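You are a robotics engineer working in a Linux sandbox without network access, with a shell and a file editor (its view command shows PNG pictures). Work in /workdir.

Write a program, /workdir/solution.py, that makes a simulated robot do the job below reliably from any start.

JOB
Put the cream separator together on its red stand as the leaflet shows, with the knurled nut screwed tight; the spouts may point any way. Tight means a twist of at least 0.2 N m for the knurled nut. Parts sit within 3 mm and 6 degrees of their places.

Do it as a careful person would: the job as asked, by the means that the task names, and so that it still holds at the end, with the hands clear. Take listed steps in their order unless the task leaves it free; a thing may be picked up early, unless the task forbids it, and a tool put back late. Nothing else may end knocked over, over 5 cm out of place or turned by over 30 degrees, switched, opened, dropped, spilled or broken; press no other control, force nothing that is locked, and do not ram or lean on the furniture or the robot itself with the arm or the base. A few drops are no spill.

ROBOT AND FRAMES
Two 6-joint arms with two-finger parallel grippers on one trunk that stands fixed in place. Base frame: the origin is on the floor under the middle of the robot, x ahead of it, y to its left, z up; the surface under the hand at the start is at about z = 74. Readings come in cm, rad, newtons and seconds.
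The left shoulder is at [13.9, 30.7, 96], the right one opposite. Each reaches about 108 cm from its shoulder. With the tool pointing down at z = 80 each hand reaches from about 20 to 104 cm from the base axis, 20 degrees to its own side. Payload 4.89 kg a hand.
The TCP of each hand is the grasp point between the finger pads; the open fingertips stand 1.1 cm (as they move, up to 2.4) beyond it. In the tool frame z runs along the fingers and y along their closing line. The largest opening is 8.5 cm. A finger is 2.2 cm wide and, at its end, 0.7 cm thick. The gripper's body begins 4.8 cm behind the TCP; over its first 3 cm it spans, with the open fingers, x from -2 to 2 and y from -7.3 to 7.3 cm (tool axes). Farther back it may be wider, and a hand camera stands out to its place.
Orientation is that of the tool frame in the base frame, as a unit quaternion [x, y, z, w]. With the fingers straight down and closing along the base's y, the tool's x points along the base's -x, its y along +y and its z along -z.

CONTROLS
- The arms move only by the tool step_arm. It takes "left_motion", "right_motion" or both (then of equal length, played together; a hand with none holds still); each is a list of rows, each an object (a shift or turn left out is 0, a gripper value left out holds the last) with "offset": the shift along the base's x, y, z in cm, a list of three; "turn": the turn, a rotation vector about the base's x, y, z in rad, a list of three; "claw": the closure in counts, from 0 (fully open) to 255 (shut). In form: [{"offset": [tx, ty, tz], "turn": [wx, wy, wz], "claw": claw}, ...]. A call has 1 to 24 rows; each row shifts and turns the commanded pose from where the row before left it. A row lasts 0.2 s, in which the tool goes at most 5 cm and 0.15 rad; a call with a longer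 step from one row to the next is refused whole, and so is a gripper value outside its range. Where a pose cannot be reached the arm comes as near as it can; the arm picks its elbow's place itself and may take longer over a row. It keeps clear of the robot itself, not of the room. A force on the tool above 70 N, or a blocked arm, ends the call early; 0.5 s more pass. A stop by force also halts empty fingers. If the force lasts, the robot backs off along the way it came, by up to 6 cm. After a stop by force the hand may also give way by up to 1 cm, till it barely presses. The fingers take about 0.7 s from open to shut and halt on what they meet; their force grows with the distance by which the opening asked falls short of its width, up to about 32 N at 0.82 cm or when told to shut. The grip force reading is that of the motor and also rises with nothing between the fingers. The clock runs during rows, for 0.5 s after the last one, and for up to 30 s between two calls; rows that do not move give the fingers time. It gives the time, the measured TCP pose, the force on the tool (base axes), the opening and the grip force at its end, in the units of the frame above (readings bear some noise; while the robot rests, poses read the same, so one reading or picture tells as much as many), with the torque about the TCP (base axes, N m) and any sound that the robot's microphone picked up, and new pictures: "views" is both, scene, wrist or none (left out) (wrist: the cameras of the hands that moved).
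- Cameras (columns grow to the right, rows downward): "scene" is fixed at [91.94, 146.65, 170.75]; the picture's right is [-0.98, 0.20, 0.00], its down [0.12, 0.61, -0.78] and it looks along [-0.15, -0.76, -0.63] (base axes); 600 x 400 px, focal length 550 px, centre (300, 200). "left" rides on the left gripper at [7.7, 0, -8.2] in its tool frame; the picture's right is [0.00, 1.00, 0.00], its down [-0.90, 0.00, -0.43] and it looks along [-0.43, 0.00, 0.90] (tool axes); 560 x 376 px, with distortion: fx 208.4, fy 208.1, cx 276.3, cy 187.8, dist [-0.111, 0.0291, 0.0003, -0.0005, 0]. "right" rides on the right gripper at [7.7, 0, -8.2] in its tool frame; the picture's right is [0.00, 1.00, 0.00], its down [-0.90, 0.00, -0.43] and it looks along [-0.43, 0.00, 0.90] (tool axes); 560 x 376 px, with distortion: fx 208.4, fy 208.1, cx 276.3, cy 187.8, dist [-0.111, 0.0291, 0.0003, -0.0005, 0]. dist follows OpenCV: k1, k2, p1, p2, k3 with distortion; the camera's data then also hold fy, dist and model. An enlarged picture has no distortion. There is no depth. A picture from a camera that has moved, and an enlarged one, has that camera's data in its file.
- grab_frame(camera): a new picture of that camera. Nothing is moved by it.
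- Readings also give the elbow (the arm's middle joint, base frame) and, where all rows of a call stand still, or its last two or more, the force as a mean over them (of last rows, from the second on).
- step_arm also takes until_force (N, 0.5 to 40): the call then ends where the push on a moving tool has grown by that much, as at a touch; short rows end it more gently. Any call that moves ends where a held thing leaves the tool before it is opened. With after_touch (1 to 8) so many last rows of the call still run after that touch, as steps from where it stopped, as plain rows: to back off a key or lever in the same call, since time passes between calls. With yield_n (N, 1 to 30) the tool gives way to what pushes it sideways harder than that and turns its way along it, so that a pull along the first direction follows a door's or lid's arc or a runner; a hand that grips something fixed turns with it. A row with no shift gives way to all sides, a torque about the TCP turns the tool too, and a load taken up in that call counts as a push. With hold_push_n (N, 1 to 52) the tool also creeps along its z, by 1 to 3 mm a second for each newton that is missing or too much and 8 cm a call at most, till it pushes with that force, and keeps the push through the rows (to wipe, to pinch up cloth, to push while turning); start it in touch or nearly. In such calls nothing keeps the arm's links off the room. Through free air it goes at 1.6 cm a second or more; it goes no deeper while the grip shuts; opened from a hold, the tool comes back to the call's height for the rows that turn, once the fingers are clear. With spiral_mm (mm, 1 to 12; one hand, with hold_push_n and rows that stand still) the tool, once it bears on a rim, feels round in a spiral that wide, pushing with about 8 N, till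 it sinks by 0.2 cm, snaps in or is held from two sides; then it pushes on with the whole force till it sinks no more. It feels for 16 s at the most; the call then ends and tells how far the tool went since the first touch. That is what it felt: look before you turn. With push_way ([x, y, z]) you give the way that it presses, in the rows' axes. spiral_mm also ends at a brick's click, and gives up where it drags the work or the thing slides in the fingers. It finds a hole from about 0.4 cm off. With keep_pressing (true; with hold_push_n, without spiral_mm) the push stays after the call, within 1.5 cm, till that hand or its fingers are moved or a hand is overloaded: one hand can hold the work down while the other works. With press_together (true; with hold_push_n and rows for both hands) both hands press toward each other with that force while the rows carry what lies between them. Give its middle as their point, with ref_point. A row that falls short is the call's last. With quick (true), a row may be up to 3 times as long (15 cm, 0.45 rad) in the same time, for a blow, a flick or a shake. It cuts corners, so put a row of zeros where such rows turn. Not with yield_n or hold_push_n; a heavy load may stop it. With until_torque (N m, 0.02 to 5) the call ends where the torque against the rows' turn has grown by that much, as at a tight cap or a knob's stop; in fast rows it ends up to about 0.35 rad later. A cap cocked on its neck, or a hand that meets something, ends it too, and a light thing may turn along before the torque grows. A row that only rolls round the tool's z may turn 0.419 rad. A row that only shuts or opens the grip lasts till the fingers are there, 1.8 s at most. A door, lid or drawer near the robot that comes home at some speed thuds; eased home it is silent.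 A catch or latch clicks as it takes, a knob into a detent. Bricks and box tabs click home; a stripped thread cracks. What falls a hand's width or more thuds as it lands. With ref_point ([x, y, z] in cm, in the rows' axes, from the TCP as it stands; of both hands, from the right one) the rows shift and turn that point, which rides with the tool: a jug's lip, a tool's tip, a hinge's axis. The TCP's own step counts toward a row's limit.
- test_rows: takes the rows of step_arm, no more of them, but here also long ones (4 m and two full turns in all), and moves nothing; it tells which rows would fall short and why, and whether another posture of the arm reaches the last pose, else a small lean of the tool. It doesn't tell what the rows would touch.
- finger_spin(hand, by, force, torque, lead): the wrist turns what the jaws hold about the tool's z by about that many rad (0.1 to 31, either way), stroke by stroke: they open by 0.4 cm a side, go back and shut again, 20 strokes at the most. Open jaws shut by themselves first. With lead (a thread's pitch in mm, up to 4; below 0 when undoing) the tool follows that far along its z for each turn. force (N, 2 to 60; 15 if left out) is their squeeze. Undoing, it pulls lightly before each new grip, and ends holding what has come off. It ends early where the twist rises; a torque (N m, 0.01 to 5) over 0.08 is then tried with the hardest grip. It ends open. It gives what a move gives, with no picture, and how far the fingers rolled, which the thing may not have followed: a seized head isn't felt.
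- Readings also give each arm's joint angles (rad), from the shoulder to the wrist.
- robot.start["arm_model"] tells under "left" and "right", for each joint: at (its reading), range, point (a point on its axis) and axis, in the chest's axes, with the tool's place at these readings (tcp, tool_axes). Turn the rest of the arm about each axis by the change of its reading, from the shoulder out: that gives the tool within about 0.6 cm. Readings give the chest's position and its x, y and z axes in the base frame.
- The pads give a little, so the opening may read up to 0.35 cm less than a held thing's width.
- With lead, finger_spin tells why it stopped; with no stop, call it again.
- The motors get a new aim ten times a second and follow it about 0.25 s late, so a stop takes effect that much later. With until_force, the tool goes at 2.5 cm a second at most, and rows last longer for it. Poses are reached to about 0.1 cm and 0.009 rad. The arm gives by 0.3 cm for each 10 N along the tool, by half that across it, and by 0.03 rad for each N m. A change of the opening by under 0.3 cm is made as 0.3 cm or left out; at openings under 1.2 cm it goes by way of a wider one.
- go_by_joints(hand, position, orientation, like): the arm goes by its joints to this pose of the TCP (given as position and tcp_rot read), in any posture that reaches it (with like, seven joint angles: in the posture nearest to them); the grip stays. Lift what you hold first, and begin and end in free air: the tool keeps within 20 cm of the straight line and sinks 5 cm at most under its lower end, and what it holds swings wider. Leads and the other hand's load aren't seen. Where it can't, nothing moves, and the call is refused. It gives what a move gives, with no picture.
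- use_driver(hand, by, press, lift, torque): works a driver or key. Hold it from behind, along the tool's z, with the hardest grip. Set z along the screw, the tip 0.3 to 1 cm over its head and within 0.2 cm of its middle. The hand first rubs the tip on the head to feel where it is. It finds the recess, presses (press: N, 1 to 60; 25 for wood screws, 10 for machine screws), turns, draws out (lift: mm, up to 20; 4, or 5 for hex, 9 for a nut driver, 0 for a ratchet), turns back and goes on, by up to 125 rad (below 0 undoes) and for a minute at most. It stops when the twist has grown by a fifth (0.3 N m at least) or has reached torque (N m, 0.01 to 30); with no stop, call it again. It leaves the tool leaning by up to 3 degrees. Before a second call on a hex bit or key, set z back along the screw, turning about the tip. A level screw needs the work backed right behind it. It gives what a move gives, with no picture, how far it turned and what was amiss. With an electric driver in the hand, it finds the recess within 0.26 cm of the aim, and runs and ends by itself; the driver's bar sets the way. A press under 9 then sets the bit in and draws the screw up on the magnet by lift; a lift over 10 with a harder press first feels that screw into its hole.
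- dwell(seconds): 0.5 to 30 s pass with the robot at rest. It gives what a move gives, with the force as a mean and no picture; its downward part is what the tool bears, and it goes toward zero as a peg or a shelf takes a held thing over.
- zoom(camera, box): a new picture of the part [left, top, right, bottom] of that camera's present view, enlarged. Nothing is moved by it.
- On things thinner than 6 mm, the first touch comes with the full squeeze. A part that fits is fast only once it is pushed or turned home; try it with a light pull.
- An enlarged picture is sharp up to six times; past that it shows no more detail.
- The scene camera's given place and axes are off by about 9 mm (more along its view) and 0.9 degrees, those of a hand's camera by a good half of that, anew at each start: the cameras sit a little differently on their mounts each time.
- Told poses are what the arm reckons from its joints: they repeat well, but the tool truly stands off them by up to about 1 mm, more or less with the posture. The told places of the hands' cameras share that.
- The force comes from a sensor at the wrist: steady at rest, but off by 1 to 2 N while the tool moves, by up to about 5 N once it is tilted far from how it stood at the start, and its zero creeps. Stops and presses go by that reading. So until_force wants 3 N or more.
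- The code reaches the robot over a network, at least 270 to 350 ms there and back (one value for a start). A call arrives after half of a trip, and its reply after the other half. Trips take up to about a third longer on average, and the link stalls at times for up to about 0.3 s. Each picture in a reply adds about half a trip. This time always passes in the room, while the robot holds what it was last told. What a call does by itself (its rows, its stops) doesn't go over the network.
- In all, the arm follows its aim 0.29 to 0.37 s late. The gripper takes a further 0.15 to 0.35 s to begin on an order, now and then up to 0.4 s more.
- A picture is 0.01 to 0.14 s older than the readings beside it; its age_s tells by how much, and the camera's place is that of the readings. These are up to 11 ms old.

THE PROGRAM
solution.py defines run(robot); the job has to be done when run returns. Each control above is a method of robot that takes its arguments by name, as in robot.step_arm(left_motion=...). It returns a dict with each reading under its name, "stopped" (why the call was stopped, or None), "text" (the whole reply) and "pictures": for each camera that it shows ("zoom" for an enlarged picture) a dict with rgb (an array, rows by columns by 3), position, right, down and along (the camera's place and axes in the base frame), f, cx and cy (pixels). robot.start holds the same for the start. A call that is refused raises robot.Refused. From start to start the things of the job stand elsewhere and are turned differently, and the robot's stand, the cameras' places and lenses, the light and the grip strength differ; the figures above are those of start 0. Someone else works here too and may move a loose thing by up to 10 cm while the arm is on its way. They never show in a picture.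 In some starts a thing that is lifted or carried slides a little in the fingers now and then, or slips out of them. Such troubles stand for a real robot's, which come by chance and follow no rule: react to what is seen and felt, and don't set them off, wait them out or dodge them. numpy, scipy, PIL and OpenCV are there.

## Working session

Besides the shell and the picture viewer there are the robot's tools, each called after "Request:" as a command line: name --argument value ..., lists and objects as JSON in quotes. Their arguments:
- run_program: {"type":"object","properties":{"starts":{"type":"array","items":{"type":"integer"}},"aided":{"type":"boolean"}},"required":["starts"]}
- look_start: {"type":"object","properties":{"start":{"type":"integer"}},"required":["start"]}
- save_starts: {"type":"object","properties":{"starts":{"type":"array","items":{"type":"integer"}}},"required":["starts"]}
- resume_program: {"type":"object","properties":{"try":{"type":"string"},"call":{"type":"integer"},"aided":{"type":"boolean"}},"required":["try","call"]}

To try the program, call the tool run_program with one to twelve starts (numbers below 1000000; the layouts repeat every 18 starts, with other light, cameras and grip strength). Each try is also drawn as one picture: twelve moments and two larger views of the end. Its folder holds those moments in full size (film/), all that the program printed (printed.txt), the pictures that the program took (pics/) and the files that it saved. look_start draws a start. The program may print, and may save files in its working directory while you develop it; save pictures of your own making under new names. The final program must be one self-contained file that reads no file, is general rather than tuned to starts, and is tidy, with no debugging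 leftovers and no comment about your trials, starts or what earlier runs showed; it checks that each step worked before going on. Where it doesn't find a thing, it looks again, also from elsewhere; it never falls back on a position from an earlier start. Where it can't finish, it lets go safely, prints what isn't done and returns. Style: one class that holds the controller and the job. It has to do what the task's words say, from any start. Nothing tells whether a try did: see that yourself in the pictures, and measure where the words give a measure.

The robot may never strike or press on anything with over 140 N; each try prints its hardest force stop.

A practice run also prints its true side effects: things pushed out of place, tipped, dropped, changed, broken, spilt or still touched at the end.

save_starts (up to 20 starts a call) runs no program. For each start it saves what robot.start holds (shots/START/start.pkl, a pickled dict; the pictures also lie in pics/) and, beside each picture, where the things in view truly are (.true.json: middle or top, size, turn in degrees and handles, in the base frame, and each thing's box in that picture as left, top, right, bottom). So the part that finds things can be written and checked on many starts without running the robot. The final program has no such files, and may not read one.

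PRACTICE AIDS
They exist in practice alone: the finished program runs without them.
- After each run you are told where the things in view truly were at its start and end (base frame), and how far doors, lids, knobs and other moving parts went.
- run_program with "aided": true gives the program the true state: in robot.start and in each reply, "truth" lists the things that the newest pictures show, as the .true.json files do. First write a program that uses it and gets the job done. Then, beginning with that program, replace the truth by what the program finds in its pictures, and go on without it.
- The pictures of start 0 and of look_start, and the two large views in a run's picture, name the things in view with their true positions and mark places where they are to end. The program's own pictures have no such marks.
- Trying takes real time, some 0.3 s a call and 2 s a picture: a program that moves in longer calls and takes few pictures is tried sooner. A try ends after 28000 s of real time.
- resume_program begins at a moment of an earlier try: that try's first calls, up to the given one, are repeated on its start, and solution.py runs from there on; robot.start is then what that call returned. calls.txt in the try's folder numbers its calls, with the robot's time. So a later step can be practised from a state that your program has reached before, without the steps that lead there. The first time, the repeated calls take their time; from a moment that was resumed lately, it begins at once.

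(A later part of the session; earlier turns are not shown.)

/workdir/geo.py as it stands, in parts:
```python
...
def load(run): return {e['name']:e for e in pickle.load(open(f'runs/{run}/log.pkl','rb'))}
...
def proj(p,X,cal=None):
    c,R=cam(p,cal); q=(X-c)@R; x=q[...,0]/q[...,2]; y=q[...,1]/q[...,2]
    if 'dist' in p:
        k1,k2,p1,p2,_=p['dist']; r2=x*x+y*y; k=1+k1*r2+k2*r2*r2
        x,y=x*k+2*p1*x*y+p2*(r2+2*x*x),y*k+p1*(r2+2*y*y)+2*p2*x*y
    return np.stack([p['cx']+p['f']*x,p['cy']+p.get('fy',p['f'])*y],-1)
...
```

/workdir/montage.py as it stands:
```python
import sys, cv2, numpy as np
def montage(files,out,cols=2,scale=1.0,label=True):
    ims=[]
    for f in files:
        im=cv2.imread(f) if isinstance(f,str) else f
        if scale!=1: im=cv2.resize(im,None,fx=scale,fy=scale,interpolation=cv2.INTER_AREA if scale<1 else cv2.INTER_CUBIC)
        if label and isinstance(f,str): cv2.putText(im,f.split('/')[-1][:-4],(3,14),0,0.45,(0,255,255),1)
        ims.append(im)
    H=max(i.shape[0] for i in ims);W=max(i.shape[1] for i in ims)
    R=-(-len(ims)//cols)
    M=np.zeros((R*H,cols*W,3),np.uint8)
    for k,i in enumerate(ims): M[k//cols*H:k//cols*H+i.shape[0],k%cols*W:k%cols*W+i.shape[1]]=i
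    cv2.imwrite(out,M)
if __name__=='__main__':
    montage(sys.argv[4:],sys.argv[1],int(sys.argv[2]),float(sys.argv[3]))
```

View /workdir/tmp/a.png

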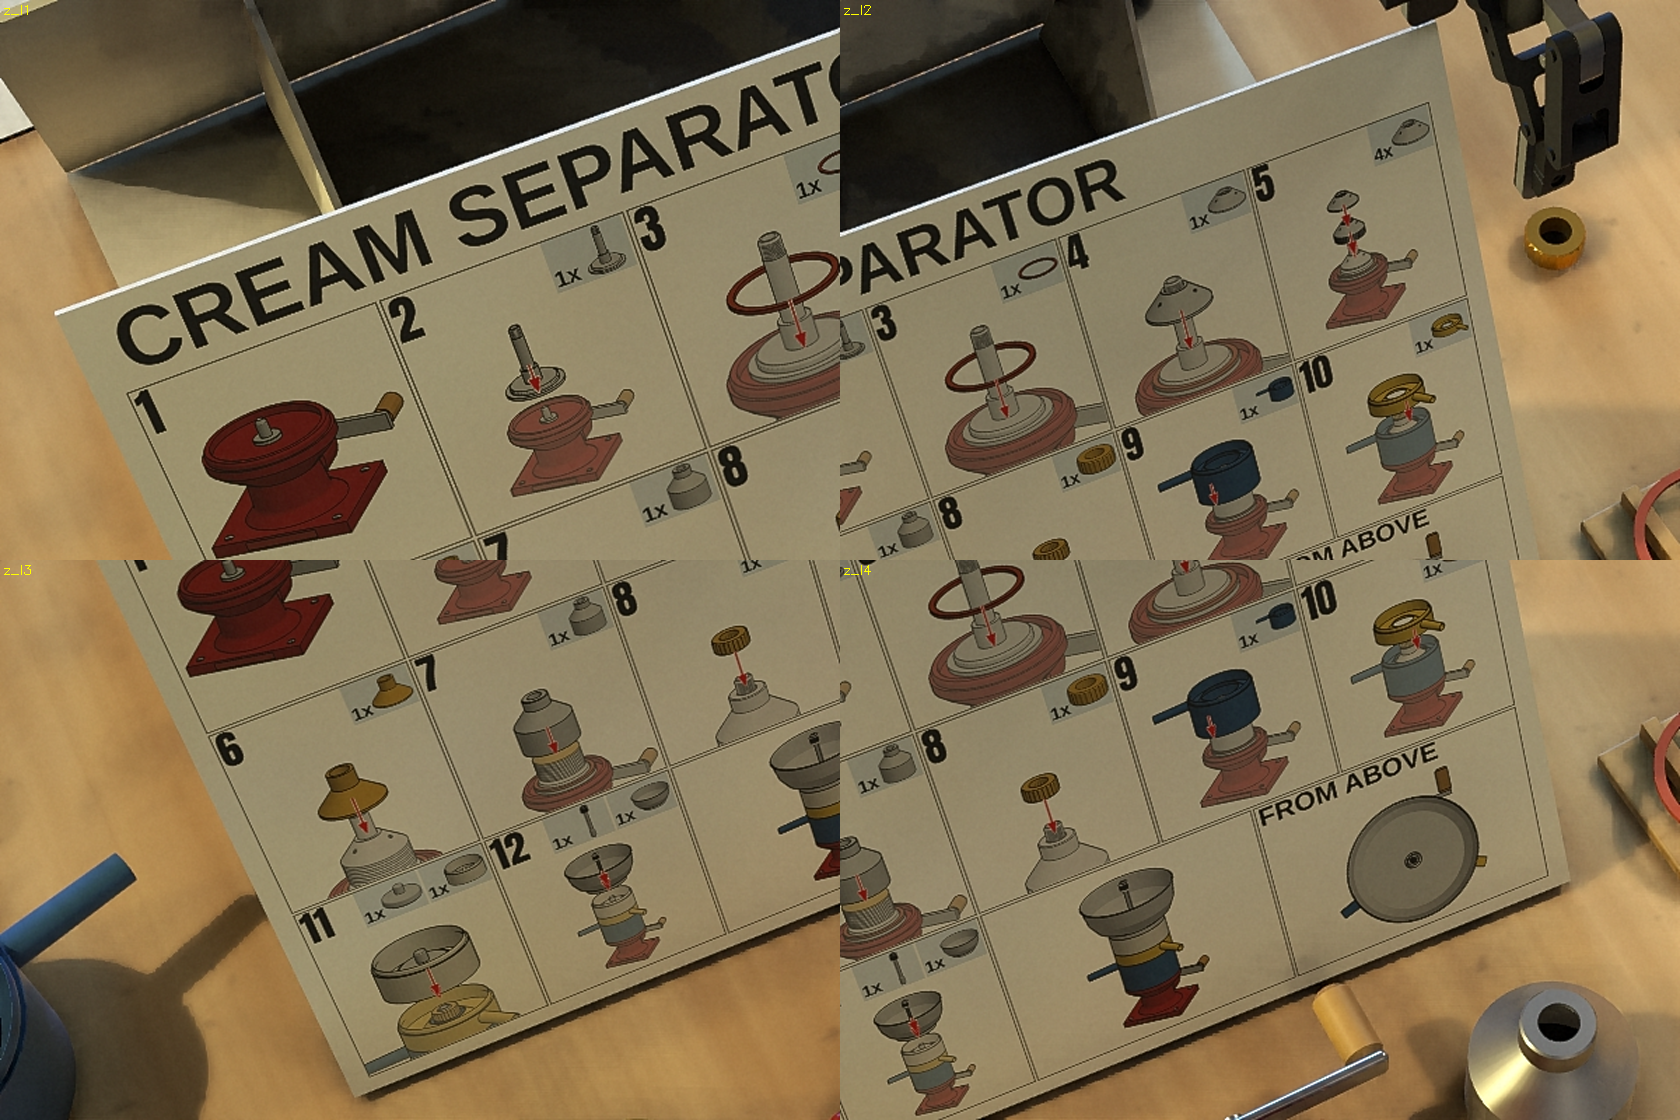

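View /workdir/tmp/b.png

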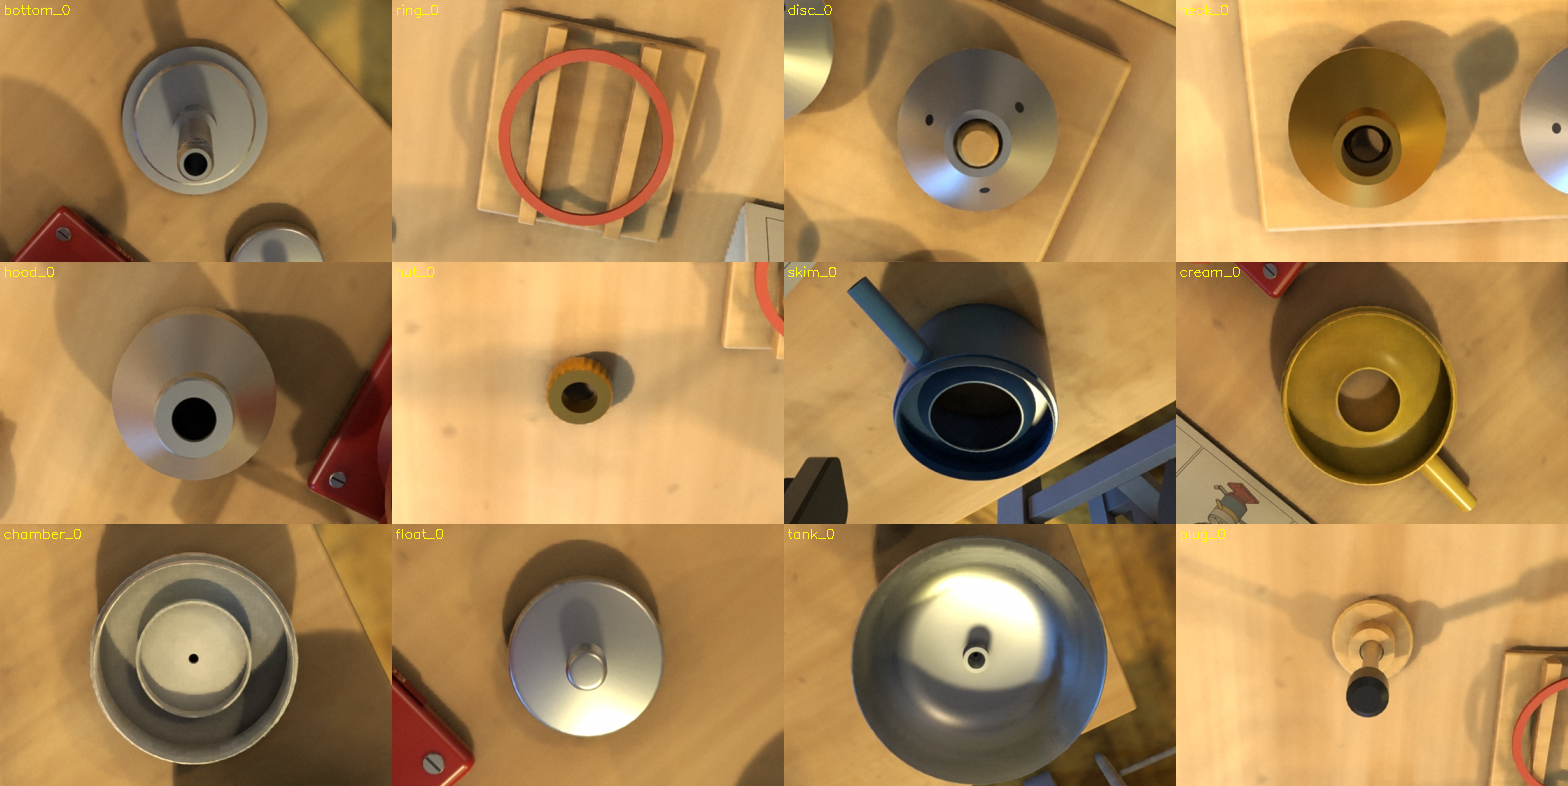

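```bash
cd /workdir && python3 - <<'E'
from geo import *
for s in (0,2,3,7,13,15):
    L=load(f'009_start{s}'); seen={}
    for k,e in L.items():
        for t in e.get('truth') or []:
            if t['name'] in('separator leaflet','ring rest','drying board','plug stand','skim milk spout','cream spout') or t['name'] not in 'bowl bottom,rubber ring,skimming disc,necked disc,bowl hood,knurled nut,skim milk spout,cream spout,float chamber,float,milk tank,tap plug': seen[t['name']]=(t['centre'],t['size'],t['yaw'],t['foot_top_z'])
    print(s,open(f'runs/009_start{s}/printed.txt').read().split('\n')[-2][:30].strip())
    for k,v in seen.items(): print('   ',k,v)
E
ls runs/008_start0/film runs/006_start0/film
```

```text
0 [69.5 32.5]
    skim milk spout ([108.9, 44.1, 77.5], [17.1, 11.2, 7.1], -140.0, [74.0, 81.1])
    cream spout ([85.5, 40.4, 75.6], [16.1, 11.2, 3.3], 42.0, [74.0, 77.3])
2 [69. 33.]
    skim milk spout ([110.3, 41.8, 77.5], [17.1, 11.2, 7.1], -116.0, [74.0, 81.1])
    cream spout ([88.1, 42.0, 75.6], [16.1, 11.2, 3.3], 45.0, [74.0, 77.3])
3 [ 72.5 -27. ]
    skim milk spout ([109.6, -50.7, 77.5], [17.1, 11.2, 7.1], 176.0, [74.0, 81.1])
    cream spout ([91.8, -32.7, 75.6], [16.1, 11.2, 3.3], 7.0, [74.0, 77.3])
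7 [ 72.5 -26. ]
    skim milk spout ([108.5, -51.9, 77.5], [17.1, 11.2, 7.1], -159.0, [74.0, 81.1])
    cream spout ([93.0, -32.2, 75.6], [16.1, 11.2, 3.3], -6.0, [74.0, 77.3])
13 [69.5 33. ]
    skim milk spout ([111.2, 41.9, 77.5], [17.1, 11.2, 7.1], -109.0, [74.0, 81.1])
    cream spout ([86.0, 41.4, 75.6], [16.1, 11.2, 3.3], 52.0, [74.0, 77.3])
15 [69.5 33.5]
    skim milk spout ([107.6, 42.9, 77.5], [17.1, 11.2, 7.1], -139.0, [74.0, 81.1])
    cream spout ([85.8, 43.6, 75.6], [16.1, 11.2, 3.3], 66.0, [74.0, 77.3])
runs/006_start0/film:
00_0s.png
01_17s.png
02_42s.png
03_60s.png
04_77s.png
05_102s.png
06_125s.png
07_161s.png
08_191s.png
09_227s.png
10_283s.png
11_322s.png

runs/008_start0/film:
00_0s.png
01_8s.png
02_21s.png
03_27s.png
04_33s.png
05_39s.png
06_52s.png
07_58s.png
08_65s.png
09_71s.png
10_84s.png
11_87s.png
```

```bash
cd /workdir && python3 montage.py tmp/a.png 3 1.0 runs/008_start0/film/0{3,5,7,9}*.png shots/3/pics/000_scene.png shots/7/pics/000_scene.png; grep -rh "separator leaflet" shots/*/pics/*.true.json | head -1 | cut -c1-10; python3 - <<'E'
import json,glob
for f in sorted(glob.glob('/workdir/shots/*/pics/*.true.json')):
    for t in json.load(open(f))['things']:
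        if t['name'] in('separator leaflet','ring rest','drying board','plug stand'): print(f[15:],t)
E
grep -h "leaflet" runs/00*/printed.txt | head -5
```

```text
(no output)
```

View /workdir/tmp/a.png

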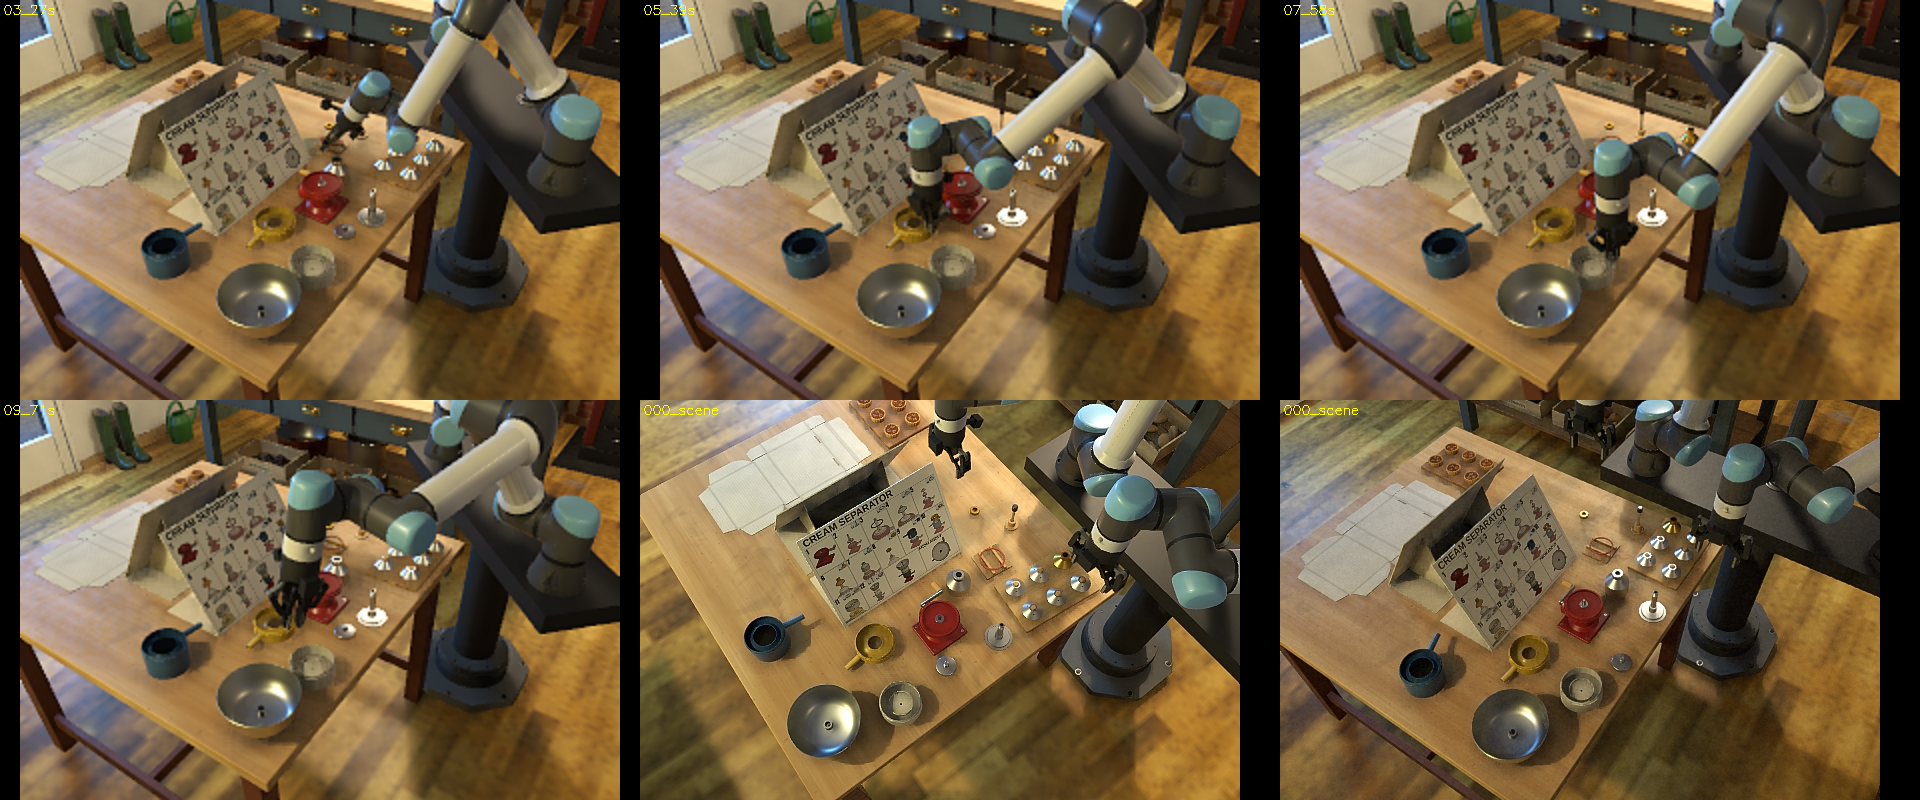

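```bash
cd /workdir && python3 - <<'E'
import cv2,pickle,numpy as np
from geo import *
out=[]
for s in (3,4,7,1,5,9):
    d=pickle.load(open(f'shots/{s}/start.pkl','rb')); p=d['pictures']['scene']
    for h in('left','right'):
        u,v=proj(p,np.array(d[h+'_position'])+[-3,0,7])
        if 30<u<570 and 30<v<370:
            im=cv2.getRectSubPix(p['rgb'][:,:,::-1].copy(),(100,100),(float(u),float(v))); im=(255*(im/255.)**0.55).astype(np.uint8)
            im=cv2.resize(im,None,fx=4,fy=4,interpolation=cv2.INTER_CUBIC)
            for X in ([-7.7,0,8.2],[-7.7,5,8.2],[-7.7,-5,8.2],[0,0,0]):
                a=(proj(p,np.array(d[h+'_position'])+X)-[u,v])*4+199.5; cv2.circle(im,(int(a[0]),int(a[1])),3,(0,255,0),-1)
            out.append(im)
print(len(out)); out=(out+[out[0]*0]*8)[:8]
cv2.imwrite('tmp/a.png',np.vstack([np.hstack(out[:4]),np.hstack(out[4:])]))
E
```

```text
8
```

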